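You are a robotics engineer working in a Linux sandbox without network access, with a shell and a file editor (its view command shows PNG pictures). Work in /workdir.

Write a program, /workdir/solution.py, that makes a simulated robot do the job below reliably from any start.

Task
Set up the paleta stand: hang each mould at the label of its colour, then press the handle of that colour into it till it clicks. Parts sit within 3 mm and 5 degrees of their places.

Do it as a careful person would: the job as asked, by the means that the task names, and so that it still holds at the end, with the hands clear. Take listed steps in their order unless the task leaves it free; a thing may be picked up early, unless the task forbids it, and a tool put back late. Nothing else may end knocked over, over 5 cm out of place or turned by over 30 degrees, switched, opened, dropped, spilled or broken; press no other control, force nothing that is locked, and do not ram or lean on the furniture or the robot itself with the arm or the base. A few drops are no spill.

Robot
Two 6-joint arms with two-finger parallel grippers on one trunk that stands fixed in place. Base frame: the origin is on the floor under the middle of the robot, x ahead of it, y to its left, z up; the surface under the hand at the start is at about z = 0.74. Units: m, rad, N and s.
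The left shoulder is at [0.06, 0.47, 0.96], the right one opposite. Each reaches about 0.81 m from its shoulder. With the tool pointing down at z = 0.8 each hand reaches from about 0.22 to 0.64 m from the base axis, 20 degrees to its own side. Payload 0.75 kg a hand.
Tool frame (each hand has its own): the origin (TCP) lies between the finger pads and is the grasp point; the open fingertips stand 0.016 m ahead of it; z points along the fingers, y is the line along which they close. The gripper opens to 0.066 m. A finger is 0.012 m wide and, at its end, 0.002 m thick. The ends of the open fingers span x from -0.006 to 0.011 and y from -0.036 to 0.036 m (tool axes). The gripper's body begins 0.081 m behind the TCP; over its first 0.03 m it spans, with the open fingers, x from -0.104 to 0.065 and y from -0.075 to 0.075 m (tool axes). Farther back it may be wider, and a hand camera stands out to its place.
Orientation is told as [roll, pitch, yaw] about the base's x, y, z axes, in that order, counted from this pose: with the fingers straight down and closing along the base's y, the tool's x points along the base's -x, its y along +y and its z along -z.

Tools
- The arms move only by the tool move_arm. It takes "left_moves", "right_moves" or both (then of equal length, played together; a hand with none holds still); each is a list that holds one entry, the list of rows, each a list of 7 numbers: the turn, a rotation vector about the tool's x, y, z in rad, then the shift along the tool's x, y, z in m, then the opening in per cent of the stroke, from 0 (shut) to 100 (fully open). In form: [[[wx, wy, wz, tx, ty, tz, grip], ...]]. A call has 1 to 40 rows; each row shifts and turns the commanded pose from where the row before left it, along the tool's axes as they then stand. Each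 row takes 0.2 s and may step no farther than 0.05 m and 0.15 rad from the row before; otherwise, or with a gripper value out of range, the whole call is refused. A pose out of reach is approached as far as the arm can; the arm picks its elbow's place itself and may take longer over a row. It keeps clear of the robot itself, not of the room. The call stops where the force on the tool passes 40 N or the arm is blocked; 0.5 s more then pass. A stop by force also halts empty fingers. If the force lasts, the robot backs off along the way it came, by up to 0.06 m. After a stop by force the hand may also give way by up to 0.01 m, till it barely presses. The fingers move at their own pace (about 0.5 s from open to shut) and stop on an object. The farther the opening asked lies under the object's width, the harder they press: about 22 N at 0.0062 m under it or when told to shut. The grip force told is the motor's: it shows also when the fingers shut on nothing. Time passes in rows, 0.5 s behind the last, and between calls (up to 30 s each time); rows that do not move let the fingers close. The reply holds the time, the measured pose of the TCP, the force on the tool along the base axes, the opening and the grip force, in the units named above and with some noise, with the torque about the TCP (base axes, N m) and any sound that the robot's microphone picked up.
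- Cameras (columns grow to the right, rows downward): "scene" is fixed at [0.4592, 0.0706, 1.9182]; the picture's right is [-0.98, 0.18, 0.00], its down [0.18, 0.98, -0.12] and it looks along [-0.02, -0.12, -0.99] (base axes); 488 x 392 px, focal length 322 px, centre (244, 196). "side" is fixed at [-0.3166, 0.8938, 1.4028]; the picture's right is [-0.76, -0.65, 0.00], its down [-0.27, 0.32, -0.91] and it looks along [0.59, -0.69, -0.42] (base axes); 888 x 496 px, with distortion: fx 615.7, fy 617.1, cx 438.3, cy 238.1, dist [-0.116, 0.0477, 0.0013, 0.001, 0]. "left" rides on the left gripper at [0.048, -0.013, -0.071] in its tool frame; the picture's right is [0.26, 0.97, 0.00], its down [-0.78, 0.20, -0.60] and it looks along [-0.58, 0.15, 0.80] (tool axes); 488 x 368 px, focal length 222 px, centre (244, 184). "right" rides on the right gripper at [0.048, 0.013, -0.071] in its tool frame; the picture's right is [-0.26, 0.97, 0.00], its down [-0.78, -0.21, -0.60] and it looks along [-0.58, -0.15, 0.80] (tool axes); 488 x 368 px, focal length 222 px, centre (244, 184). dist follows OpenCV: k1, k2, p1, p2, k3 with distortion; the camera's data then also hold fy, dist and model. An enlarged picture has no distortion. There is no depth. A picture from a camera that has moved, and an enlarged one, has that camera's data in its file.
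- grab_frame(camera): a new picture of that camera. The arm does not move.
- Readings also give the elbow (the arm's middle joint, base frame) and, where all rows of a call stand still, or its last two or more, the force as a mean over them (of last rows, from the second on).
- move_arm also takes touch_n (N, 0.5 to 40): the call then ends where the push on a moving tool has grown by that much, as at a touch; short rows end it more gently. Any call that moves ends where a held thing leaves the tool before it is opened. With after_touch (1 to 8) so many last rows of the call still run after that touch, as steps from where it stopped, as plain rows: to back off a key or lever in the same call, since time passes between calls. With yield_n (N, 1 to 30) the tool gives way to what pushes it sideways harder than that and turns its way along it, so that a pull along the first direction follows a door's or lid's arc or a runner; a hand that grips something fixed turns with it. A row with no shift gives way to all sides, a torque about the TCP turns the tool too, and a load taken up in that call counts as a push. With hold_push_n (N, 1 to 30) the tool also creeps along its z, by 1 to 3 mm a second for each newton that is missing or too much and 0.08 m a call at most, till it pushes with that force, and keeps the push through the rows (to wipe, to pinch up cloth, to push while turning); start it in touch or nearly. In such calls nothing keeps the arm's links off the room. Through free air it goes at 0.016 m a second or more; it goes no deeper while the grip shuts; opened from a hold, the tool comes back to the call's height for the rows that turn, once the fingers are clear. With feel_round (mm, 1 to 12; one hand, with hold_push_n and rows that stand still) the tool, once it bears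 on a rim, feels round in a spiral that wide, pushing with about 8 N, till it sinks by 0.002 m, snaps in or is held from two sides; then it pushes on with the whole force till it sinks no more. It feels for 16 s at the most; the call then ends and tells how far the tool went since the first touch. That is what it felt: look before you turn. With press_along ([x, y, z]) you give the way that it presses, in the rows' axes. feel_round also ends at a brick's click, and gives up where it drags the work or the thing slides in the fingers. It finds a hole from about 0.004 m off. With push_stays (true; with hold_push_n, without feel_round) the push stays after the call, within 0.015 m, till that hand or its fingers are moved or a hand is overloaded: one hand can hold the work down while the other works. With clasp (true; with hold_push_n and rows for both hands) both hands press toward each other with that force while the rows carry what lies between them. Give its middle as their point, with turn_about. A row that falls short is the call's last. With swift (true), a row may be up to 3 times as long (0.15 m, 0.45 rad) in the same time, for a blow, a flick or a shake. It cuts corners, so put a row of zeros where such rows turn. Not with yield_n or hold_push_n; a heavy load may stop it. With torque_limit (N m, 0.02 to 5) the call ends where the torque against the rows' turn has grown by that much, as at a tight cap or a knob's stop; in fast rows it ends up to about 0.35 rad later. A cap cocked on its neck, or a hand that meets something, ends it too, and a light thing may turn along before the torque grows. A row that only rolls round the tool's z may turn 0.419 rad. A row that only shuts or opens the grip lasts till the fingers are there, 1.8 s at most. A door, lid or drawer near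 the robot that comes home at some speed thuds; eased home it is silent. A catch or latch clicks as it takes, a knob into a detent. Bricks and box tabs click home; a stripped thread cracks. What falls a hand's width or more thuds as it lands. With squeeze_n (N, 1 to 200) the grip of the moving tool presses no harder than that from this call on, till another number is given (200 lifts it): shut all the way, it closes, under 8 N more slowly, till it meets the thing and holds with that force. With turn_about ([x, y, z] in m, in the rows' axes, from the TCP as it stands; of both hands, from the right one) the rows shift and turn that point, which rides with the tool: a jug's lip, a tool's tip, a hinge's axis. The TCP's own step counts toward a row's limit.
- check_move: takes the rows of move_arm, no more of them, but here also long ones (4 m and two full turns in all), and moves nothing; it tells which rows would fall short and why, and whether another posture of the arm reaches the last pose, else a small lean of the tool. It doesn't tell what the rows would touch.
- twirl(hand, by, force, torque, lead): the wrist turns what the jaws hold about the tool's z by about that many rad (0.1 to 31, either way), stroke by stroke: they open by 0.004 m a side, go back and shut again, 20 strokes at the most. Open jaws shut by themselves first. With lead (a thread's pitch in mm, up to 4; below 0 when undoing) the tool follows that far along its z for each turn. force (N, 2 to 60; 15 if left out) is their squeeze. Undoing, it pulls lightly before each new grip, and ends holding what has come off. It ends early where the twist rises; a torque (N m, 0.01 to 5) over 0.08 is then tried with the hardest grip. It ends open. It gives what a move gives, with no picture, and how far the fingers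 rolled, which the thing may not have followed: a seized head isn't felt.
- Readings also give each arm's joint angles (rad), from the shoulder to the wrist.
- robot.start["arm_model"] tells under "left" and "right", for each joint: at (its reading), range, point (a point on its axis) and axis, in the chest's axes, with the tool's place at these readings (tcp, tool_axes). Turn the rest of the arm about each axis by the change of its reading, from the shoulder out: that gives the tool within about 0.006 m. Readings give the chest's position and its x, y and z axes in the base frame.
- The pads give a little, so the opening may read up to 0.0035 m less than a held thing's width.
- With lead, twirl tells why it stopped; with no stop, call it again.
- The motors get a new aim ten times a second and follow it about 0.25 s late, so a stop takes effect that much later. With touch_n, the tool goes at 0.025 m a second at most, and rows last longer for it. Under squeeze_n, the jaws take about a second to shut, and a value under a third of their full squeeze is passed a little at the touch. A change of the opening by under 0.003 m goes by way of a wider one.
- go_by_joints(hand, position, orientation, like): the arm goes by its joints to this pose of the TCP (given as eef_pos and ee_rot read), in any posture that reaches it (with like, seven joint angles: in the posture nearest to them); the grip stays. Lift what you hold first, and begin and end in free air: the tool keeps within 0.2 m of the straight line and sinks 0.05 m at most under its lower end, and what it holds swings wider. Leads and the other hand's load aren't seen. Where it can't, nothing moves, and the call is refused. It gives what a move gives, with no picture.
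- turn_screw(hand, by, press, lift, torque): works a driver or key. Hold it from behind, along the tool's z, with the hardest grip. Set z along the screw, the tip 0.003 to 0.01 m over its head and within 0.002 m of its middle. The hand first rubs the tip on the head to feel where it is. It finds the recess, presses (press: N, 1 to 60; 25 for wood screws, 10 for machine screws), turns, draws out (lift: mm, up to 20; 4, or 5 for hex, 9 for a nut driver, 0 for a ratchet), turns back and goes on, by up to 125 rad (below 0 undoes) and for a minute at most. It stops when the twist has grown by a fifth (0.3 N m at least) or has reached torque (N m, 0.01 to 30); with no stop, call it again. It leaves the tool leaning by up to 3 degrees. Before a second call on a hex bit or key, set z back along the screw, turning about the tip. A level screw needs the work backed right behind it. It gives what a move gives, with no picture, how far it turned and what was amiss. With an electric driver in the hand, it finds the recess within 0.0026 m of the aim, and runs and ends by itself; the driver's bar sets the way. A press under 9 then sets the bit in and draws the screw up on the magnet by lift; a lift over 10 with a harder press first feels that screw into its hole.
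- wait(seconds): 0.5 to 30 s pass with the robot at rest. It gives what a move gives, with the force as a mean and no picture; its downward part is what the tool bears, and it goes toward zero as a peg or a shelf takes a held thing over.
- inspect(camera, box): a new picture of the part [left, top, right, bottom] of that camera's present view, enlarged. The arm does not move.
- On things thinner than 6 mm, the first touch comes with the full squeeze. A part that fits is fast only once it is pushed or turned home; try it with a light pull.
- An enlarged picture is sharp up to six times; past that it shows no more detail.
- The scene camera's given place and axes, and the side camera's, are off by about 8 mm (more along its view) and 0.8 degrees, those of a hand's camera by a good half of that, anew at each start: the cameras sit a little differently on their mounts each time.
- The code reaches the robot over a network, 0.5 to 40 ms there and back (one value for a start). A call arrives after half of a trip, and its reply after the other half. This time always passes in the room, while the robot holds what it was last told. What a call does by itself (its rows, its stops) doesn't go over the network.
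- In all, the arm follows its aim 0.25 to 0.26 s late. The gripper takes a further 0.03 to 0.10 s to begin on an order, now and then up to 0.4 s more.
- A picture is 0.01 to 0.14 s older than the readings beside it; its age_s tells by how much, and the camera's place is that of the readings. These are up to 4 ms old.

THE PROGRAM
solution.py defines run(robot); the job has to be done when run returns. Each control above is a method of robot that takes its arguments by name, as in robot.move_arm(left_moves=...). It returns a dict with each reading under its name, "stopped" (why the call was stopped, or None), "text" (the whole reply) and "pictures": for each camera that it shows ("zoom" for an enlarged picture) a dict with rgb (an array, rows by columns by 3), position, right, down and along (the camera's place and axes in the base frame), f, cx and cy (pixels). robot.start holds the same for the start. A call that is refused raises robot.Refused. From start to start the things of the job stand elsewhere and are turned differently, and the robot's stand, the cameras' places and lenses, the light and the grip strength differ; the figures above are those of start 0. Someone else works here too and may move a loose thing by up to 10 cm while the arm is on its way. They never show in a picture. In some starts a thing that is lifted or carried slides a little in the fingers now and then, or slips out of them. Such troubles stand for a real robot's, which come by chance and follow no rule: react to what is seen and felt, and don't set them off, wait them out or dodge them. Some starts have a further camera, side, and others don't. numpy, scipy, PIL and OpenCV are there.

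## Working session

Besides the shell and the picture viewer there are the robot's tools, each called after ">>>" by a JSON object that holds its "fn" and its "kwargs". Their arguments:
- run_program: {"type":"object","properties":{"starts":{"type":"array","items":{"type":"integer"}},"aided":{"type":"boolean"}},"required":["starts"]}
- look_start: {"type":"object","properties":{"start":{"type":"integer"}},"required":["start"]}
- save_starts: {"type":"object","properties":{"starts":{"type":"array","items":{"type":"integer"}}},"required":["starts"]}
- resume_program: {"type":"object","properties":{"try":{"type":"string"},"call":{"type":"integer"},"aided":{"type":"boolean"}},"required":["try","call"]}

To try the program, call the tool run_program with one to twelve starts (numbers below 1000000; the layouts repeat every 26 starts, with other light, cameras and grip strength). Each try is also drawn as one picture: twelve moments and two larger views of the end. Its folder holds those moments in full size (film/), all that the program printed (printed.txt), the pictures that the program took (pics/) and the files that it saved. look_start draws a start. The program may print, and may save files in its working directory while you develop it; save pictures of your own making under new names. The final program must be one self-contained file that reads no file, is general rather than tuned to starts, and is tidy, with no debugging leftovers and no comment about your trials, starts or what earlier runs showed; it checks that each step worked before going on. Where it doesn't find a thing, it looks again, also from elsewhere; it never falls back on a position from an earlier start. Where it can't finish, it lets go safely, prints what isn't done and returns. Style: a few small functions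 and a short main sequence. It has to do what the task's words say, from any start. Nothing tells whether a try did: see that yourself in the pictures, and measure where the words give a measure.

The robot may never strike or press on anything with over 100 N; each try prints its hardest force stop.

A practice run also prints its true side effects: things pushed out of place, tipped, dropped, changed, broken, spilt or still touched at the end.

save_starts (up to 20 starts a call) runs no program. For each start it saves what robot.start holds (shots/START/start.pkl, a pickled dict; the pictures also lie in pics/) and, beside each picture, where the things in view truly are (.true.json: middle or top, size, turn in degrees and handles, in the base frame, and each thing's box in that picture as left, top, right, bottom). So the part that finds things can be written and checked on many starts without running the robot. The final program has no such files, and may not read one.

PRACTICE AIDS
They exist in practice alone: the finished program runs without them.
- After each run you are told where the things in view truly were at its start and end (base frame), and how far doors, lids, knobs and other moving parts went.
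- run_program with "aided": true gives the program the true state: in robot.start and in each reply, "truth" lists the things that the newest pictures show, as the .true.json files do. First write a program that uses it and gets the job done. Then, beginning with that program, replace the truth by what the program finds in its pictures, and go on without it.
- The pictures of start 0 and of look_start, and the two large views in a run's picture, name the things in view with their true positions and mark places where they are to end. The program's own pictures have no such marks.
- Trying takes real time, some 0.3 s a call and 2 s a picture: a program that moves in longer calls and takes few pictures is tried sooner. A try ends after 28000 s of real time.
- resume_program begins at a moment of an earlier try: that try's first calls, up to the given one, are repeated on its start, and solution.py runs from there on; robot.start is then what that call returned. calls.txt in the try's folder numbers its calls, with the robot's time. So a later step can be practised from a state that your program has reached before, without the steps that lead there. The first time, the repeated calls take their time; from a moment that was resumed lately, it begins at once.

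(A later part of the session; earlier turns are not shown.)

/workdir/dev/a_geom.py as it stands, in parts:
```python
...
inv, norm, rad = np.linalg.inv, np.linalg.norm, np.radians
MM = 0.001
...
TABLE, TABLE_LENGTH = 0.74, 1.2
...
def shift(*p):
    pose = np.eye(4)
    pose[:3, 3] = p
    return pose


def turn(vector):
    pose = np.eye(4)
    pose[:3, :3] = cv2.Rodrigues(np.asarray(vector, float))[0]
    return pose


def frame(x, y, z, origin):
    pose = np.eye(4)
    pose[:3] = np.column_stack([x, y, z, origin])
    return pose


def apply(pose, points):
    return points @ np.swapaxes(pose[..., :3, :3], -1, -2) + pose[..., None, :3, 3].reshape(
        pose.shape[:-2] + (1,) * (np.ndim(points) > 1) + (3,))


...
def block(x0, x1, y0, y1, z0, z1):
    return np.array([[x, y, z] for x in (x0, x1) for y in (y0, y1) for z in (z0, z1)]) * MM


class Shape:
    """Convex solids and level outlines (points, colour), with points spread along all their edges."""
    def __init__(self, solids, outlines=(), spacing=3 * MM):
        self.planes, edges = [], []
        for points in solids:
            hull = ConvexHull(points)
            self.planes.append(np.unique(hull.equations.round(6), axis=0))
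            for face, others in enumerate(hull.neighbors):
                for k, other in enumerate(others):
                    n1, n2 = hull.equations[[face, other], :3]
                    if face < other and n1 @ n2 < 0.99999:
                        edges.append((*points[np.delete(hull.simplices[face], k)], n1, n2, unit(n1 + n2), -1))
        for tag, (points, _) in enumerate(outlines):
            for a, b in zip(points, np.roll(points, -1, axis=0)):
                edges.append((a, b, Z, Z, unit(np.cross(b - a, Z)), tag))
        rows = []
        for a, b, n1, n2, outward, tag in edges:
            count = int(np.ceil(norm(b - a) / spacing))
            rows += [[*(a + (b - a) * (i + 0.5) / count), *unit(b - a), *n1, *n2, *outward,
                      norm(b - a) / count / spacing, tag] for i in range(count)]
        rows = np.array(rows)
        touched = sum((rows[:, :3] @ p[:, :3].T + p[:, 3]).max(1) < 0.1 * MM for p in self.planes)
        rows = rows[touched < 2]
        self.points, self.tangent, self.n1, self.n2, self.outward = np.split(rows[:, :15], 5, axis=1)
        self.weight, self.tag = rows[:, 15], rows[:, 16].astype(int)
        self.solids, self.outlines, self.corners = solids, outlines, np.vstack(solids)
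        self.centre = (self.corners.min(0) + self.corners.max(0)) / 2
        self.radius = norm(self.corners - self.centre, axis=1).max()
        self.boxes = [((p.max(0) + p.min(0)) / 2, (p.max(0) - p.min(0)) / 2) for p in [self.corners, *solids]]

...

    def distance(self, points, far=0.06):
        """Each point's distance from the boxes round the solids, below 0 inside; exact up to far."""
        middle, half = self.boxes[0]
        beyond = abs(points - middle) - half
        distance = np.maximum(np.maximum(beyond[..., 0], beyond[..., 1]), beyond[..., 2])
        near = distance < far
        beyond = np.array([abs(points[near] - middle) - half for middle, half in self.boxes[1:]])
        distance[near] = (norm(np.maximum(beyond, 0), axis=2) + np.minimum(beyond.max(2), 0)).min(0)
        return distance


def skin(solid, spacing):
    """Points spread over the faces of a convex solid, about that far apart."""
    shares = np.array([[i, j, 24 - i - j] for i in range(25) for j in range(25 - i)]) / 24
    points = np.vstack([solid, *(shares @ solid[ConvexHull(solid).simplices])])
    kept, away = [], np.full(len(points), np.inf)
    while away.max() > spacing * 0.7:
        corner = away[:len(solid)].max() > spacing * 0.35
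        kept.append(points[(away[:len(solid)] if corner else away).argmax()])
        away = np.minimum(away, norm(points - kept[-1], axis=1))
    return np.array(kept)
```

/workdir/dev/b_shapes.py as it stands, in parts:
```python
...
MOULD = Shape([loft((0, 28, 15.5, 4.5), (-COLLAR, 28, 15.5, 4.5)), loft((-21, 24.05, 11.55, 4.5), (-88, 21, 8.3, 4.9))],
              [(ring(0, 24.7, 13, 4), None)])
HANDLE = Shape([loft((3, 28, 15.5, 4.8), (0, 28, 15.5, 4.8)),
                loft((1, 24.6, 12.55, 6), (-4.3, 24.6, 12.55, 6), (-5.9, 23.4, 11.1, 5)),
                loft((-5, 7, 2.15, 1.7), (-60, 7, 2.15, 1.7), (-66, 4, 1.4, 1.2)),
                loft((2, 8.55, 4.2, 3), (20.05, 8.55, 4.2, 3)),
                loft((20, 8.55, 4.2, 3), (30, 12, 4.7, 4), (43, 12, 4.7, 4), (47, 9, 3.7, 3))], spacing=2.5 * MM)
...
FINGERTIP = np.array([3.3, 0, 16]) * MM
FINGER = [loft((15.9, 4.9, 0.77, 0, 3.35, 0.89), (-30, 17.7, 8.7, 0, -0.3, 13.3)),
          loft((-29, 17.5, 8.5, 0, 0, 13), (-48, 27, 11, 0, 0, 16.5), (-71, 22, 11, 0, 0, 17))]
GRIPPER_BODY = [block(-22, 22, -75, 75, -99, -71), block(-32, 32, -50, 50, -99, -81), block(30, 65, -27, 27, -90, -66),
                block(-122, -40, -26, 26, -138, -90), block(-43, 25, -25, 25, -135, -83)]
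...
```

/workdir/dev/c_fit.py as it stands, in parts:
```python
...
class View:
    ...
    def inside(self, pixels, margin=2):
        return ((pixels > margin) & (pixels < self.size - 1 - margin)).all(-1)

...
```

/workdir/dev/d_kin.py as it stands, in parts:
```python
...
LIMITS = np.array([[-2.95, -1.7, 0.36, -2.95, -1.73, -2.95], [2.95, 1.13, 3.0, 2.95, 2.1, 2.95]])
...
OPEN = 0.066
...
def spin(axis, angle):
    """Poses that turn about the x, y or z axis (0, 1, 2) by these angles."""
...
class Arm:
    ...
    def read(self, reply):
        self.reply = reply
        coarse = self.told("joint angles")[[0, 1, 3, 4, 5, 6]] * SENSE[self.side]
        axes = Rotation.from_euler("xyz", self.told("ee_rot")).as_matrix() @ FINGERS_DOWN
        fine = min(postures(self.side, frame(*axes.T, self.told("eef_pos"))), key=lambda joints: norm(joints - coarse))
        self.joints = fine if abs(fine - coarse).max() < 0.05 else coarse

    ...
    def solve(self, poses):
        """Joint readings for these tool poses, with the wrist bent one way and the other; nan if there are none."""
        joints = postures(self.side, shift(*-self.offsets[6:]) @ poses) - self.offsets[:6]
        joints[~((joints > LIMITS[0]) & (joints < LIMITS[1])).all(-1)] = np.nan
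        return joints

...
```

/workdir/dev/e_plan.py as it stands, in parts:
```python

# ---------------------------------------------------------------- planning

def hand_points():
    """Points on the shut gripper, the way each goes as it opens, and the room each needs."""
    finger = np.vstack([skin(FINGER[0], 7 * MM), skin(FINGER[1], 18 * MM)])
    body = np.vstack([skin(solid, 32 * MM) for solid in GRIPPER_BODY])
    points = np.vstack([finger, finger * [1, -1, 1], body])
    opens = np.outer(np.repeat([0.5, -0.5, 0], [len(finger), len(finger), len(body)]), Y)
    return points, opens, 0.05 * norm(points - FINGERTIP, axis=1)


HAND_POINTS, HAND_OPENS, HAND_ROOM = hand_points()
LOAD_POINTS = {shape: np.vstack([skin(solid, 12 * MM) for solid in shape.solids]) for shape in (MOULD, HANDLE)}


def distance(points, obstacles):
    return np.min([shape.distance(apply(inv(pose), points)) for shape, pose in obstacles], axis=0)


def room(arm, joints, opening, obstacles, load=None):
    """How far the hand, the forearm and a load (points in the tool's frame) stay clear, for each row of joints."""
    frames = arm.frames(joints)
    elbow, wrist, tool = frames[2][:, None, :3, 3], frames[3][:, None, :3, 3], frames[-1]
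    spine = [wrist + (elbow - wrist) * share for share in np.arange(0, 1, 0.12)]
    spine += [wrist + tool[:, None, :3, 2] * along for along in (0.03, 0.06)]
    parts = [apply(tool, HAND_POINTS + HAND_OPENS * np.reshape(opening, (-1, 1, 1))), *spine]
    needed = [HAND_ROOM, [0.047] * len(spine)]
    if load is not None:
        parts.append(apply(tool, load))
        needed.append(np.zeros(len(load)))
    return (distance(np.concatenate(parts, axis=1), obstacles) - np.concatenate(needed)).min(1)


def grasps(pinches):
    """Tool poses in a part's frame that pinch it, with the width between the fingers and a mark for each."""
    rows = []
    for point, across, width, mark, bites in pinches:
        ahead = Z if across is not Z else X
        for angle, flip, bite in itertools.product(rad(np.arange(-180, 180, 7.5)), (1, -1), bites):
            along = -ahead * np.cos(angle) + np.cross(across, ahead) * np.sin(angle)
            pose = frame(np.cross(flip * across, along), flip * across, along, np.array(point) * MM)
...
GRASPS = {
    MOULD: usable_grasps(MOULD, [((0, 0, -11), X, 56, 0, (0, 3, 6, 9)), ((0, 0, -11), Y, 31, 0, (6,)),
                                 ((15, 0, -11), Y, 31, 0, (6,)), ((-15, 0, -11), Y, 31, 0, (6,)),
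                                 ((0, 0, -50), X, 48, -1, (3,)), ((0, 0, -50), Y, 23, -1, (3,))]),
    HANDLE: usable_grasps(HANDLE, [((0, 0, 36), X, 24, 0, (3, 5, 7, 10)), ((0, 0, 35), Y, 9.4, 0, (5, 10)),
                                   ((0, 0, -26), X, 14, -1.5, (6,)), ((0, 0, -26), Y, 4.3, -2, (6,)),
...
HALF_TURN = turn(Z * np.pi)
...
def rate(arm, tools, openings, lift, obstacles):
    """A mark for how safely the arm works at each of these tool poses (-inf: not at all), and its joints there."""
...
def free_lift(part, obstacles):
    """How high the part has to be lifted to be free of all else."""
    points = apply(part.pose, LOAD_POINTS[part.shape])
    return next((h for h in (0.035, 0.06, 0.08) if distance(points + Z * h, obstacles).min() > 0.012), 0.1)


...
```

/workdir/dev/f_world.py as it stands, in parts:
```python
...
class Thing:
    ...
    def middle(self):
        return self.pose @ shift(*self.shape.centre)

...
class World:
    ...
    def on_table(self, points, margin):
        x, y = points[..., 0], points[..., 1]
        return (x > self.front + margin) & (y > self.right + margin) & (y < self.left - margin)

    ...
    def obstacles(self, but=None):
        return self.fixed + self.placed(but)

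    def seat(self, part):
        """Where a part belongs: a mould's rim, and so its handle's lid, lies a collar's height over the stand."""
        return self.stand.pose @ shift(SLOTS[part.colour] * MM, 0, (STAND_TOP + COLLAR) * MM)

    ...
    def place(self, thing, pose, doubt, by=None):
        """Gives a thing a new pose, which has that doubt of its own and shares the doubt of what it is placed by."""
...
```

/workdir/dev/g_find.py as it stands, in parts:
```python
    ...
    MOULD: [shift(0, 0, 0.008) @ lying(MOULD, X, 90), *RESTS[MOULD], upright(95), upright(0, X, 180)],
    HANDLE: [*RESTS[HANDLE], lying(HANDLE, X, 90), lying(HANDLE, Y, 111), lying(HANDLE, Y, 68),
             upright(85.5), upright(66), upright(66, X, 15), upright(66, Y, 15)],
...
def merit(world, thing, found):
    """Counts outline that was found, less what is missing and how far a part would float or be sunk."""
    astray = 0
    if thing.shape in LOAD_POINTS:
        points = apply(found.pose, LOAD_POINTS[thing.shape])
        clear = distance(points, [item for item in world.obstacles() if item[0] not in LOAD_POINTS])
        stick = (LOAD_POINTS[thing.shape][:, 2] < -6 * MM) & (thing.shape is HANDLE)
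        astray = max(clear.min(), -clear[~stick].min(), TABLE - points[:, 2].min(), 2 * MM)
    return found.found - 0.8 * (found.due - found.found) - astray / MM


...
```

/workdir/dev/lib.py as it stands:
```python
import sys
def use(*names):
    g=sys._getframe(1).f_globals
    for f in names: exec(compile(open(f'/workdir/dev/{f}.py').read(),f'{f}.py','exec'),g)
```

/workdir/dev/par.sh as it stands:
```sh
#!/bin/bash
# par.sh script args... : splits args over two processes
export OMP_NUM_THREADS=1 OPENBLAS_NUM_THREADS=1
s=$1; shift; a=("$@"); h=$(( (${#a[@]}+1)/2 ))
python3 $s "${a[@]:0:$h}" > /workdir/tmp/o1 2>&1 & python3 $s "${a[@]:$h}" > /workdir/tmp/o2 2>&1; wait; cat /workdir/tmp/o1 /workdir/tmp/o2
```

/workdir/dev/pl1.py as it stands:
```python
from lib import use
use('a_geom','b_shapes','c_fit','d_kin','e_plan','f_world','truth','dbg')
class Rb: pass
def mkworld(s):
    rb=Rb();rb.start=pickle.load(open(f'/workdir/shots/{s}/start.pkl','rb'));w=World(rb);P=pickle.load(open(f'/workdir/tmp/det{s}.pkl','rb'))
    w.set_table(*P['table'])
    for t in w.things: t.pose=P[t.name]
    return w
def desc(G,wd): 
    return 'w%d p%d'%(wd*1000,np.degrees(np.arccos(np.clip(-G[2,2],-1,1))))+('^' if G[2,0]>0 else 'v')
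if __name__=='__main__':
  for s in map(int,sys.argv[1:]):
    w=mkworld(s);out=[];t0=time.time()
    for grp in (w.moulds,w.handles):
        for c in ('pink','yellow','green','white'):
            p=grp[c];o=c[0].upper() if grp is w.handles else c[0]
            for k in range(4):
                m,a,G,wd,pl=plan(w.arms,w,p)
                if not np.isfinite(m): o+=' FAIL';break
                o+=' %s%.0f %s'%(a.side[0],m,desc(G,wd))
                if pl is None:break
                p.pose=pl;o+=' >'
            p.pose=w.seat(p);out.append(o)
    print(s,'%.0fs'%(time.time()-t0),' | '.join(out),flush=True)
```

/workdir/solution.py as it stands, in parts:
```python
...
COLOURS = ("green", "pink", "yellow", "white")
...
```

```bash
cd /workdir/dev; cat > pl2.py <<'E'
exec(open('/workdir/dev/pl1.py').read().split("if __name__")[0])
def why(w,p,seat=False,n=3):
    poses,widths,marks=GRASPS[p.shape];ob=w.obstacles(p);names=['table','black','b1','b2','c1','c2','pole','wall','side']+[t.name for t in w.things if t is not p and t.pose is not None]
    if seat: k=apply(poses, FINGERTIP)[:, 2] > (-0.022 if p.shape is MOULD else 0.02);poses,widths=poses[k],widths[k]
    for a in w.arms:
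        rows=[]
        for P in ([w.seat(p),w.seat(p)@HALF_TURN] if seat else [p.pose]):
            T=P@poses;m,J=rate(a,T,widths+.009,.08 if seat else free_lift(p,ob),[(Shape([block(0,1,0,1,0,1)]),np.eye(4))])
            ok=np.flatnonzero(np.isfinite(m))
            if not len(ok):continue
            R=np.array([[room(a,J[ok,k],np.minimum(widths[ok]+(.006 if seat else .009),OPEN),[o]) for k in range(5)] for o in ob])
            for i,k in enumerate(ok): r=R[:,:,i];o,kk=np.unravel_index(r.argmin(),r.shape);rows.append((round(float(r.min())*1000,1),round(float(m[k]),1),desc(poses[k],widths[k]),names[o],int(kk)))
        good={}
        for r in rows:
            if r[0]>1.5: good.setdefault(r[2].split()[0]+r[2][-1],set()).add(int(r[2].split()[1][1:-1]))
        print(' ','seat' if seat else 'pick',a.side,len(rows),{k:(min(v),max(v)) for k,v in good.items()})
        if not good:
            rows.sort(key=lambda r:-r[0]);print('      ',rows[:n])
if __name__=='__main__':
  for arg in sys.argv[1:]:
    s,n=arg.split(':');w=mkworld(int(s));c={c[0]:c for c in COLOURS}[n[0].lower()]
    order=[g[k] for g in (w.moulds,w.handles) for k in ('pink','yellow','green','white')];p=(w.handles if n[0].isupper() else w.moulds)[c]
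    for o in order[:order.index(p)]: o.pose=w.seat(o)
    print(arg,p.middle()[:3,3],'seat',w.seat(p)[:3,3],'front %.2f'%w.front);why(w,p);why(w,p,True)
E
./par.sh pl2.py 1:y 5:p 10:w 16:w 20:w 25:y 7:w 22:y 18:p 11:G 20:W 21:Y 24:P
```

```text
1:y [0.45 0.17 0.76] seat [ 0.49 -0.08  0.84] front 0.25
  pick left 251 {'w56^': (37, 90), 'w56v': (59, 97), 'w48v': (59, 112), 'w48^': (59, 97)}
  pick right 0 {}
       []
  seat left 72 {'w31v': (37, 52), 'w31^': (37, 37)}
  seat right 344 {'w56v': (7, 75), 'w56^': (7, 67), 'w31v': (7, 52), 'w31^': (7, 45)}
5:p [0.45 0.33 0.76] seat [ 0.41 -0.07  0.84] front 0.20
  pick left 217 {'w56^': (29, 127), 'w56v': (52, 90), 'w48v': (75, 82), 'w48^': (75, 127)}
  pick right 0 {}
       []
  seat left 114 {'w31v': (22, 52), 'w31^': (22, 52)}
  seat right 448 {'w56v': (0, 75), 'w56^': (7, 52), 'w31v': (0, 52), 'w31^': (7, 37)}
10:w [0.48 0.22 0.76] seat [ 0.58 -0.24  0.84] front 0.29
  pick left 261 {'w56^': (29, 119), 'w56v': (45, 119), 'w48^': (29, 105), 'w48v': (45, 112)}
  pick right 0 {}
       []
  seat left 0 {}
       []
  seat right 374 {'w56v': (0, 75), 'w56^': (7, 52), 'w31v': (0, 75), 'w31^': (7, 59)}
16:w [0.48 0.23 0.76] seat [ 0.54 -0.25  0.84] front 0.33
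  pick left 266 {'w56^': (29, 119), 'w56v': (45, 119), 'w48^': (29, 112), 'w48v': (45, 112)}
  pick right 0 {}
       []
  seat left 0 {}
       []
  seat right 444 {'w56v': (0, 75), 'w56^': (7, 52), 'w31v': (0, 52), 'w31^': (7, 37)}
20:w [0.49 0.33 0.76] seat [ 0.53 -0.14  0.84] front 0.29
  pick left 284 {'w56^': (29, 127), 'w56v': (45, 127), 'w48^': (29, 112), 'w48v': (45, 119)}
  pick right 0 {}
       []
  seat left 0 {}
       []
  seat right 370 {'w56v': (0, 75), 'w56^': (7, 67), 'w31v': (0, 59), 'w31^': (7, 37)}
25:y [0.44 0.22 0.75] seat [ 0.49 -0.03  0.84] front 0.24
  pick left 268 {}
       [(1.1, 0.0, 'w56 p29^', 'board', 2), (0.9, 0.0, 'w48 p90^', 'board', 2), (0.8, 0.0, 'w48 p90v', 'board', 2)]
  pick right 0 {}
       []
  seat left 170 {'w56v': (37, 75), 'w56^': (37, 67), 'w31^': (37, 37), 'w31v': (37, 52)}
  seat right 282 {'w56v': (22, 75), 'w56^': (22, 67), 'w31^': (14, 52), 'w31v': (14, 52)}
7:w [0.36 0.33 0.77] seat [ 0.42 -0.16  0.84] front 0.21
  pick left 317 {'w56^': (59, 135), 'w56v': (82, 142), 'w48^': (37, 135), 'w48v': (67, 150)}
  pick right 0 {}
       []
  seat left 38 {}
       [(-4.0, -1.9, 'w31 p45v', 'pink mould', 2), (-4.0, -1.9, 'w31 p45v', 'pink mould', 2), (-4.9, -2.1, 'w31 p52v', 'pink mould', 1)]
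  seat right 534 {'w56v': (0, 75), 'w56^': (7, 52), 'w31v': (0, 45), 'w31^': (7, 29)}
22:y [0.36 0.08 0.76] seat [ 0.38 -0.17  0.84] front 0.20
  pick left 266 {'w56^': (52, 97), 'w56v': (82, 105), 'w48^': (59, 112), 'w48v': (67, 119)}
  pick right 21 {'w56^': (52, 52)}
  seat left 0 {}
       []
  seat right 574 {'w56v': (0, 75), 'w56^': (7, 37), 'w31v': (0, 52), 'w31^': (7, 45)}
18:p [0.3  0.28 0.76] seat [ 0.35 -0.13  0.84] front 0.19
  pick left 330 {'w56v': (82, 127), 'w56^': (82, 119), 'w48^': (59, 127), 'w48v': (82, 135)}
  pick right 0 {}
       []
  seat left 44 {'w31v': (22, 45)}
  seat right 552 {'w56v': (0, 67), 'w56^': (7, 29), 'w31v': (0, 52), 'w31^': (7, 52)}
11:G [ 0.25 -0.23  0.77] seat [0.42 0.05 0.84] front 0.22
  pick left 2 {'w9v': (90, 90)}
  pick right 302 {'w9^': (97, 105), 'w9v': (90, 112), 'w4^': (82, 112), 'w4v': (97, 119), 'w31^': (82, 119), 'w31v': (97, 112)}
  seat left 360 {'w24^': (7, 82), 'w24v': (0, 82), 'w9v': (0, 105), 'w9^': (7, 82)}
  seat right 212 {'w24^': (37, 82), 'w24v': (37, 82), 'w9v': (29, 52), 'w9^': (29, 29)}
20:W [ 0.56 -0.21  0.75] seat [ 0.53 -0.14  0.84] front 0.29
  pick left 0 {}
       []
  pick right 119 {}
       [(-5.6, -2.0, 'w9 p90v', 'white mould', 2), (-7.2, -1.0, 'w9 p90v', 'white mould', 2), (-8.2, 0.0, 'w9 p90v', 'white mould', 2)]
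  seat left 0 {}
       []
  seat right 350 {'w24v': (7, 105), 'w24^': (7, 90), 'w9v': (7, 82), 'w9^': (7, 52)}
21:Y [ 0.4  -0.32  0.77] seat [ 0.45 -0.2   0.84] front 0.21
  pick left 0 {}
       []
  pick right 235 {}
       [(-0.5, -1.5, 'w9 p90v', 'stand', 2), (-1.6, 0.0, 'w9 p90v', 'stand', 2), (-1.9, 0.0, 'w9 p90v', 'stand', 2)]
  seat left 0 {}
       []
  seat right 456 {'w24^': (7, 82), 'w24v': (0, 82), 'w9v': (0, 67), 'w9^': (7, 52)}
24:P [ 0.62 -0.35  0.77] seat [0.44 0.03 0.84] front 0.21
  pick left 0 {}
       []
  pick right 96 {'w4v': (105, 142), 'w31v': (112, 165)}
  seat left 334 {'w24^': (7, 82), 'w24v': (14, 82), 'w9v': (14, 67), 'w9^': (14, 67)}
  seat right 154 {'w24v': (52, 75), 'w24^': (52, 67), 'w9v': (22, 67), 'w9^': (22, 45)}
```

```bash
cd /workdir/dev; python3 - <<'E'
a=open('a_geom.py').read()
i=a.index('    def distance(self');j=a.index('def skin')
a=a[:i]+'''    def distance(self, points):
        """Each point's distance from the boxes round the solids, below 0 inside."""
        least = np.inf
        for middle, half in self.boxes:
            beyond = abs(points - middle).T - half[:, None]
            least = np.minimum(least, np.sqrt(np.square(beyond.clip(0)).sum(0)) + beyond.max(0).clip(None, 0))
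        return least


'''+a[j:]
a=a.replace("for p in [self.corners, *solids]]","for p in solids]")
open('a_geom.py','w').write(a)
open('e_plan.py','w').write('''

# ---------------------------------------------------------------- planning

def hand_points():
    """Points on the shut gripper, the way each goes as it opens, and the room each needs."""
    finger = np.vstack([skin(FINGER[0], 7 * MM), skin(FINGER[1], 18 * MM)])
    body = np.vstack([skin(solid, 32 * MM) for solid in GRIPPER_BODY])
    points = np.vstack([finger, finger * [1, -1, 1], body])
    opens = np.outer(np.repeat([0.5, -0.5, 0], [len(finger), len(finger), len(body)]), Y)
    return points, opens, 0.05 * norm(points - FINGERTIP, axis=1)


HAND_POINTS, HAND_OPENS, HAND_ROOM = hand_points()
PART_POINTS = {shape: np.vstack([skin(solid, 12 * MM) for solid in shape.solids]) for shape in (MOULD, HANDLE)}
HALF_TURN = turn(Z * np.pi)
BACK, OVER_SEAT, OVER_REST, ARM_RADIUS = 0.04, 0.08, 0.035, 0.047


def distance(points, obstacles, far=0.06):
    """Each point's distance from the nearest obstacle (shape, pose), up to far."""
    flat = points.reshape(-1, 3)
    least, (x, y, z) = np.full(len(flat), far), flat.T.copy()
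    for shape, pose in obstacles:
        corners = apply(pose, shape.corners)
        low, high = corners.min(0) - far, corners.max(0) + far
        near = np.flatnonzero((z < high[2]) & (x > low[0]) & (x < high[0]) & (y > low[1]) & (y < high[1]))
        if len(near):
            least[near] = np.minimum(least[near], shape.distance(apply(inv(pose), flat[near])))
    return least.reshape(points.shape[:-1])


def room(arm, joints, opening, obstacles, far, load=None):
    """How far the hand, the forearm and a load (points in the tool's frame) stay clear, for each row of joints."""
    frames = arm.frames(joints)
    elbow, wrist, tool = frames[2][:, None, :3, 3], frames[3][:, None, :3, 3], frames[-1]
    spine = np.concatenate([wrist + (elbow - wrist) * np.arange(0, 1, 0.12)[:, None],
                            wrist + tool[:, None, :3, 2] * [[0.03], [0.06]]], axis=1)
    hand = apply(tool, HAND_POINTS + HAND_OPENS * np.reshape(opening, (-1, 1, 1)))
    parts = [(hand, HAND_ROOM), (spine, ARM_RADIUS)] + ([] if load is None else [(apply(tool, load), 0)])
    return np.min([(distance(points, obstacles, far + np.max(size)) - size).min(1) for points, size in parts], 0).clip(None, far)


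Grasps = collections.namedtuple("Grasps", "poses widths marks")


def grasps(shape, pinches):
    """Tool poses in a part's frame that pinch it, with the width between the fingers and a mark for each."""
    rows = []
    for point, across, width, mark, bites in pinches:
        ahead = Z if across is not Z else X
        for angle, flip, bite in itertools.product(rad(np.arange(-180, 180, 7.5)), (1, -1), bites):
            along = -ahead * np.cos(angle) + np.cross(across, ahead) * np.sin(angle)
            pose = frame(np.cross(flip * across, along), flip * across, along, np.array(point) * MM)
            rows.append((pose @ shift(*(Z * bite * MM - FINGERTIP)), width * MM, mark + 0.25 * min(bite, 9)))
    poses, widths, marks = map(np.array, zip(*rows))
    hand = HAND_POINTS + HAND_OPENS * np.minimum(widths + 10 * MM, OPEN)[:, None, None]
    backed = np.array([apply(poses @ shift(0, 0, -back), hand) for back in (0, 0.012, 0.025)])
    free = (distance(backed, [(shape, np.eye(4))], 0.01) - HAND_ROOM / 2).min((0, 2)) > 1.5 * MM
    return Grasps(poses[free], widths[free], marks[free])


GRASPS = {
    MOULD: grasps(MOULD, [((0, 0, -11), X, 56, 0, (0, 3, 6, 9)), ((0, 0, -11), Y, 31, 0, (6,)),
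                          ((15, 0, -11), Y, 31, 0, (6,)), ((-15, 0, -11), Y, 31, 0, (6,)),
                          ((0, 0, -50), X, 46, -1, (3,)), ((0, 0, -50), Y, 21, -1, (3,))]),
    HANDLE: grasps(HANDLE, [((0, 0, 36), X, 24, 0, (3, 5, 7, 10)), ((0, 0, 35), Y, 9.4, 0, (5, 10)),
                            ((0, 0, -26), X, 14, -1.5, (3, 6)), ((0, 0, -26), Y, 4.3, -2, (6,)),
                            ((0, 0, -48), X, 14, -3, (3,)), ((0, 0, -48), Y, 4.3, -3.5, (6,)),
                            ((0, 0, 0), X, 56, -2.5, (3,)), ((0, 0, 0), Y, 31, -3, (3,)),
                            ((19, 0, -1.5), Z, 9, -3, (4,)), ((-19, 0, -1.5), Z, 9, -3, (4,))]),
}


def lying(shape, axis, degrees):
    """The shape's pose when it lies on the table under the origin, tipped about its x or y axis."""
    pose = turn(axis * rad(degrees))
    return shift(*-apply(pose, shape.centre)[:2], TABLE - apply(pose, shape.corners)[:, 2].min()) @ pose


RESTS = {MOULD: [lying(MOULD, X, 83.8), lying(MOULD, Y, 84)],
         HANDLE: [lying(HANDLE, X, 78), lying(HANDLE, X, 105), lying(HANDLE, Y, 111), lying(HANDLE, Y, 68)]}


def way_out(part, obstacles):
    """The shift, as steep as may be, that takes a part clear of all else without rubbing on it."""
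    points = apply(part.pose, PART_POINTS[part.shape])
    best, lengths = (-np.inf, Z * 0.1), np.arange(0, 0.121, 0.005)
    for rise, bearing in [(90, 0), *itertools.product((70, 45, 20), range(0, 360, 30))]:
        way = apply(turn(Z * rad(bearing)) @ turn(-Y * rad(rise)), X)
        moved = points + way * lengths[:, None, None]
        clear = distance(moved, obstacles).min(1)
        free = distance(moved + Z * 0.06, obstacles).min(1) > 0.012
        for end in np.flatnonzero((clear > 0.012) & free & (lengths >= OVER_REST))[:1]:
            rubbing = np.minimum(clear[:end] - np.minimum(clear[0], 0) - 0.1 * lengths[:end], 0).min()
            best = max(best, (rubbing + rise * 0.05 * MM, way * lengths[end]), key=lambda item: item[0])
    return best[1]


def reach(arm, tools, lift):
    """A mark for how easily the arm comes along its fingers to each tool pose and shifts it by lift; and the joints."""
    joints = arm.solve(np.stack([tools @ shift(0, 0, -BACK), tools @ shift(0, 0, -BACK / 2), tools,
                                 shift(*lift / 2) @ tools, shift(*lift) @ tools], axis=1))
    with np.errstate(invalid="ignore"):
        wrist = abs(joints[..., 4]).min(2)
        spare = np.minimum(joints - LIMITS[0] - [0, 0, 0.2, 0, 0, 0], LIMITS[1] - joints).min((2, 3))
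        marks = 8 * np.minimum(wrist - 0.5, 0) + 12 * np.minimum(spare - 0.25, 0)
        marks[~((wrist > 0.25) & (spare > 0) & (abs(np.diff(joints, axis=2)).max((2, 3)) < 0.7))] = -np.inf
    bend, each = marks.argmax(0), np.arange(len(tools))
    return marks[bend, each], joints[bend, each]


def rate(arm, tools, openings, lift, obstacles, marks=0):
    """Adds to the marks how safely the arm works at each of these tool poses (-inf: not at all)."""
    marks, clear = marks + np.zeros(len(tools)), np.full(len(tools), 5.0)
    able = np.flatnonzero(np.isfinite(marks))
    ease, joints = reach(arm, tools[able], lift)
    marks[able] += ease
    for stroke in (2, 0, 1, 3, 4):
        left = np.isfinite(ease) & (clear[able] > -1.5)
        if left.any():
            k = able[left]
            clear[k] = np.minimum(clear[k], room(arm, joints[left, stroke], openings[k].clip(0, OPEN), obstacles, 5 * MM) / MM)
    return np.where(clear > -1.5, marks + 0.7 * (clear - 5) + 4 * np.minimum(clear - 1.5, 0), -np.inf)


def rate_pick(arm, part, held, obstacles):
    return rate(arm, part.pose @ held.poses, held.widths + 9 * MM, way_out(part, obstacles), obstacles)


def rate_seat(arm, world, part, held):
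    """The marks of these grasps for putting the part on its seat, one way round and the other."""
    by_top = apply(held.poses, FINGERTIP)[:, 2] > (-0.025 if part.shape is MOULD else 0.015)
    marks = []
    for seat in (world.seat(part), world.seat(part) @ HALF_TURN):
        tools = seat @ held.poses
        slant, sight = np.arccos(-tools[:, 2, 2].clip(-1, 1)), np.arccos(-(tools @ arm.mount)[:, 2, 2].clip(-1, 1))
        own = np.where(by_top, held.marks - slant - 3 * np.maximum(sight - 0.9, 0), -np.inf)
        marks.append(rate(arm, tools, held.widths + 6 * MM, Z * OVER_SEAT, world.obstacles(part), own))
    return np.array(marks)


def rest_places(world, part, stances, around, count=12000):
    """Free places to lay a part down, anywhere or near a given one, and the number of the stance in each."""
    spots = world.chance.uniform([world.front, -0.6, -np.pi], [0.7, 0.45, np.pi], (count, 3))
    if around is not None:
        spots[::3, :2] = world.chance.normal(around[:2, 3], 0.04, spots[::3, :2].shape)
    numbers = world.chance.integers(len(stances), size=count)
    places = spin(2, spots[:, 2]) @ stances[numbers]
    places[:, :2, 3] += spots[:, :2]
    points = apply(places, PART_POINTS[part.shape][::4])
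    points[..., 2] = TABLE + 0.015
    free = (distance(points, world.obstacles(part)[1:], 0.02).min(1) > 0.018) & world.on_table(points, 0.025).all(1)
    return places[free], numbers[free]


def draw(world, held, marks, stances, numbers):
    """For each of these stances (by number) a grasp that keeps the hand off the table, drawn by its mark."""
    hands = apply(stances[:, None] @ held.poses, HAND_POINTS + HAND_OPENS * held.widths[:, None, None])
    odds = np.exp(marks / 3) * ((hands[..., 2] - HAND_ROOM).min(2) > TABLE - 2 * MM) + 1e-30
    drawn = np.zeros(len(numbers), int)
    for number, row in enumerate(odds):
        drawn[numbers == number] = world.chance.choice(len(row), (numbers == number).sum(), p=row / row.sum())
    return drawn, np.where(odds[numbers, drawn] > 2e-30, marks[drawn], -np.inf)


def best_rest(arm, world, part, held, marks):
    """Where the arm best lays the part down, to be taken from there to its seat: mark, grasp's number, place."""
    stances = np.array([stance @ way for stance in RESTS[part.shape] for way in (np.eye(4), HALF_TURN)])
    usual, obstacles, best = GRASPS[part.shape], world.obstacles(part), (-np.inf, 0, None)
    onward = {other: rate_seat(other, world, part, usual).max(0) for other in world.arms}
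    for effort in range(12):
        places, numbers = rest_places(world, part, stances, best[2] if best[0] > -30 else None)
        k, total = draw(world, held, marks, stances, numbers)
        total = rate(arm, places @ held.poses[k], held.widths[k] + 6 * MM, Z * OVER_REST, obstacles, total)
        after = -40 - 20 * norm(places[:, :2, 3] - [0.4, 0], axis=1)
        for other, _ in itertools.product(world.arms, range(2)):
            j, then = draw(world, usual, onward[other], stances, numbers)
            then[total + then < best[0]] = -np.inf
            after = np.maximum(after, rate(other, places @ usual.poses[j], usual.widths[j] + 9 * MM, Z * OVER_REST,
                                           obstacles, np.where(np.isfinite(total), then, -np.inf)))
        n = (total + after).argmax()
        best = max(best, (total[n] + after[n], k[n], places[n]), key=lambda item: item[0])
        if best[0] > marks.max() - 2 * effort:
            break
    return best


Plan = collections.namedtuple("Plan", "mark arm grasp width rest")


def plan(world, part, direct=True):
    """The best way to take the part toward its seat: straight there, or by a place where it is laid down."""
    usual, plans = GRASPS[part.shape], []
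    picks = {arm: rate_pick(arm, part, usual, world.obstacles(part)) for arm in world.arms}
    for arm, marks in picks.items():
        total = marks + rate_seat(arm, world, part, usual).max(0) - (0 if direct else np.inf)
        plans.append(Plan(total.max(), arm, usual.poses[total.argmax()], usual.widths[total.argmax()], None))
    for arm, marks in sorted(picks.items(), key=lambda item: -item[1].max()):
        if marks.max() - 5 > max(way.mark for way in plans):
            mark, k, rest = best_rest(arm, world, part, usual, marks + usual.marks)
            plans.append(Plan(mark - 6, arm, usual.poses[k], usual.widths[k], rest))
    return max(plans, key=lambda way: way.mark)
''')
import re
for f in ('g_find.py','h_act.py'):
    s=open(f).read().replace('LOAD_POINTS','PART_POINTS');open(f,'w').write(s)
s=open('g_find.py').read().replace("*RESTS[HANDLE], lying(HANDLE, X, 90), lying(HANDLE, Y, 111), lying(HANDLE, Y, 68),","*RESTS[HANDLE], lying(HANDLE, X, 90),");open('g_find.py','w').write(s)
s=open('pl1.py').read().replace('plan(w.arms,w,p)','plan(w,p)');open('pl1.py','w').write(s)
E
./par.sh pl1.py 0 7 18 22
```

```text
Traceback (most recent call last):
  File "/workdir/dev/pl1.py", line 18, in <module>
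    m,a,G,wd,pl=plan(w,p)
                ~~~~^^^^^
  File "e_plan.py", line 201, in plan
    mark, k, rest = best_rest(arm, world, part, usual, marks + usual.marks)
                    ~~~~~~~~~^^^^^^^^^^^^^^^^^^^^^^^^^^^^^^^^^^^^^^^^^^^^^^
  File "e_plan.py", line 174, in best_rest
    k, total = draw(world, held, marks, stances, numbers)
               ~~~~^^^^^^^^^^^^^^^^^^^^^^^^^^^^^^^^^^^^^^
  File "dbg.py", line 7, in draw
    im=(np.clip(view.rgb,0,1)**gam*255).astype('u1');im=cv2.resize(im,None,fx=k,fy=k,interpolation=cv2.INTER_CUBIC)
                ^^^^^^^^
AttributeError: 'World' object has no attribute 'rgb'
Traceback (most recent call last):
  File "/workdir/dev/pl1.py", line 18, in <module>
    m,a,G,wd,pl=plan(w,p)
                ~~~~^^^^^
  File "e_plan.py", line 201, in plan
    mark, k, rest = best_rest(arm, world, part, usual, marks + usual.marks)
                    ~~~~~~~~~^^^^^^^^^^^^^^^^^^^^^^^^^^^^^^^^^^^^^^^^^^^^^^
  File "e_plan.py", line 174, in best_rest
    k, total = draw(world, held, marks, stances, numbers)
               ~~~~^^^^^^^^^^^^^^^^^^^^^^^^^^^^^^^^^^^^^^
  File "dbg.py", line 7, in draw
    im=(np.clip(view.rgb,0,1)**gam*255).astype('u1');im=cv2.resize(im,None,fx=k,fy=k,interpolation=cv2.INTER_CUBIC)
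                ^^^^^^^^
AttributeError: 'World' object has no attribute 'rgb'
```

```bash
cd /workdir/dev; sed -i 's/def draw(world/def draw_grasps(world/; s/= draw(world/= draw_grasps(world/' e_plan.py; ./par.sh pl1.py 0 7 18 22
```

```text
0 11s p l-3 w56 p45^ | y l-9 w46 p67v > r-2 w56 p29^ | g l-4 w56 p37^ | w l-7 w56 p75^ > r-2 w56 p29^ | P r-8 w14 p112v > l1 w24 p52^ | Y r-7 w9 p90v > r1 w9 p59^ | G r-5 w14 p105v > l2 w24 p29^ | W r2 w24 p0v
7 11s p l-6 w46 p105^ > l0 w56 p37^ | y l-11 w46 p75v > r-3 w56 p29^ | g l-8 w46 p105^ > l-2 w56 p29^ | w l-9 w56 p90^ > r-2 w56 p29^ | P r-6 w24 p112^ > r1 w24 p45^ | Y r-6 w14 p105^ > r1 w24 p45^ | G r-5 w14 p75^ > r1 w24 p29^ | W r2 w24 p0v
18 25s p l-12 w46 p97^ > r-4 w56 p59v | y r-10 w56 p67v | g r-13 w56 p52^ > r-2 w56 p29^ | w l-14 w56 p127v > r-6 w56 p67v | P r-4 w24 p82v | Y r2 w24 p0v | G r2 w24 p0v | W r-6 w9 p90v > r2 w9 p0v
22 20s p l-8 w46 p90^ > l-2 w56 p45^ | y r-12 w56 p52^ > r-2 w56 p29^ | g l-8 w46 p75v > l-2 w56 p29^ | w l-13 w56 p90v > r-6 w56 p82v > r-2 w56 p37^ | P r-5 w14 p75^ > r1 w24 p45^ | Y r2 w24 p0v | G r-5 w24 p105v > r1 w24 p45^ | W r-4 w24 p105v > r2 w24 p29^
```

```bash
cd /workdir/dev; ./par.sh pl1.py $(seq 0 25) | sed -E 's/ w[0-9]+ p[0-9]+[v^]//g'
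```

```text
0 10s p l-3 | y l-9 > r-2 | g l-4 | w l-7 > r-2 | P r-8 > l1 | Y r-7 > r1 | G r-5 > l2 | W r2
1 7s p l-6 > r0 | y l-9 > r-2 | g l-3 | w l-8 > r-2 | P r-7 > r1 | Y r-2 | G r0 | W r2
2 9s p l-3 | y l-5 | g l-4 | w l-6 > r-2 | P r2 | Y r-7 > r2 | G r-5 > l1 | W r-7 > r1
3 9s p l-2 | y l-8 | g l-3 | w l-10 > r-2 | P r-6 > l1 | Y r2 | G r-3 > l1 | W r-5 > r2
4 10s p l-3 | y l-9 > r-2 | g l-5 | w l-7 > r-2 | P r-5 > l2 | Y r-6 > r1 | G r-3 > l2 | W r-7 > r2
5 9s p l-5 | y l-10 > r-2 | g l-7 | w l-8 > r-2 | P r-5 | Y r-3 | G r2 | W r2
6 11s p l-6 > r0 | y l-9 > r-2 | g l-8 > r-2 | w l-2 | P r-5 > r1 | Y r2 | G r2 | W r-5 > l1
7 14s p l-6 > l0 | y l-11 > r-3 | g l-8 > l-2 | w l-9 > r-2 | P r-6 > r1 | Y r-6 > r1 | G r-5 > r1 | W r2
8 12s p l-5 | y l-10 > r-2 | g l-4 | w l-8 > r-2 | P r-5 > r2 | Y r-2 | G r-5 > r1 | W r-6 > r1
9 12s p l-2 | y l-5 | g l-3 | w l-6 | P r-7 > l2 | Y r-6 > r1 | G r-6 > l2 | W r2
10 11s p l-6 > r-0 | y l-9 > r-2 | g l-9 > r-3 | w l-7 > r-2 | P r-8 > r1 | Y r-2 | G r1 | W r-5 > r2
11 11s p l-3 | y l-8 > r-2 | g l-4 | w l-8 > r-3 | P r-5 > r1 | Y r-6 > r1 | G r-3 > l2 | W r-6 > r2
12 10s p l-3 | y l-10 > r-3 | g l-6 | w l-7 > r-2 | P r-5 > l1 | Y r-4 | G r-4 > l2 | W r2
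13 8s p l-7 > r-0 | y l-5 | g l-8 > r-2 | w l-2 | P r-6 > r1 | Y r-5 | G r-2 | W r-2 > l1
14 10s p l-6 > r0 | y l-9 > r-2 | g l-10 > r-2 | w l-7 > r-3 | P r-6 > r2 | Y r2 | G r2 | W r-5 > r2
15 9s p l-2 | y l-7 | g l-4 | w l-8 > r-2 | P r-6 > r1 | Y r2 | G r2 | W r-6 > r2
16 12s p l-7 > r0 | y l-10 > r-2 | g l-10 > r-2 | w l-8 > r-2 | P r-6 | Y r-5 > r2 | G r1 | W r-5
17 11s p l-3 | y l-6 | g l-7 | w l-7 > r-2 | P r-7 > r1 | Y r-3 | G r-3 > l2 | W r-6 > r1
18 26s p l-12 > r-4 | y r-10 | g r-13 > r-2 | w l-14 > r-6 | P r-4 | Y r2 | G r2 | W r-6 > r2
19 10s p l-6 > l0 | y l-6 | g l-4 | w l-8 > r-2 | P r2 | Y r2 | G r-9 > l1 | W r-6 > r1
20 10s p l-4 | y l-9 > r-2 | g l-5 | w l-7 > r-2 | P r-7 > r1 | Y r-6 > r1 | G r-2 > l1 | W FAIL
21 13s p l-6 > r0 | y r-6 | g l-6 | w l-7 > r-2 | P r2 | Y r-19 > r2 | G r-6 > r1 | W r-5
22 21s p l-8 > l-2 | y r-12 > r-2 | g l-8 > l-2 | w l-13 > r-6 > r-2 | P r-5 > r1 | Y r2 | G r-5 > r1 | W r-4 > r2
23 10s p l-3 | y l-5 | g l-8 | w l-3 | P r-7 > l2 | Y r2 | G r-5 > l2 | W r-5 > l1
24 9s p l-3 | y l-4 | g l-6 | w l-5 | P r-5 > l1 | Y r2 | G r-6 > l2 | W r-5 > r2
25 11s p l-4 | y l-10 | g l-4 | w l-8 > r-2 | P r-5 > l2 | Y r-6 > r1 | G r-5 > l2 | W r2
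```

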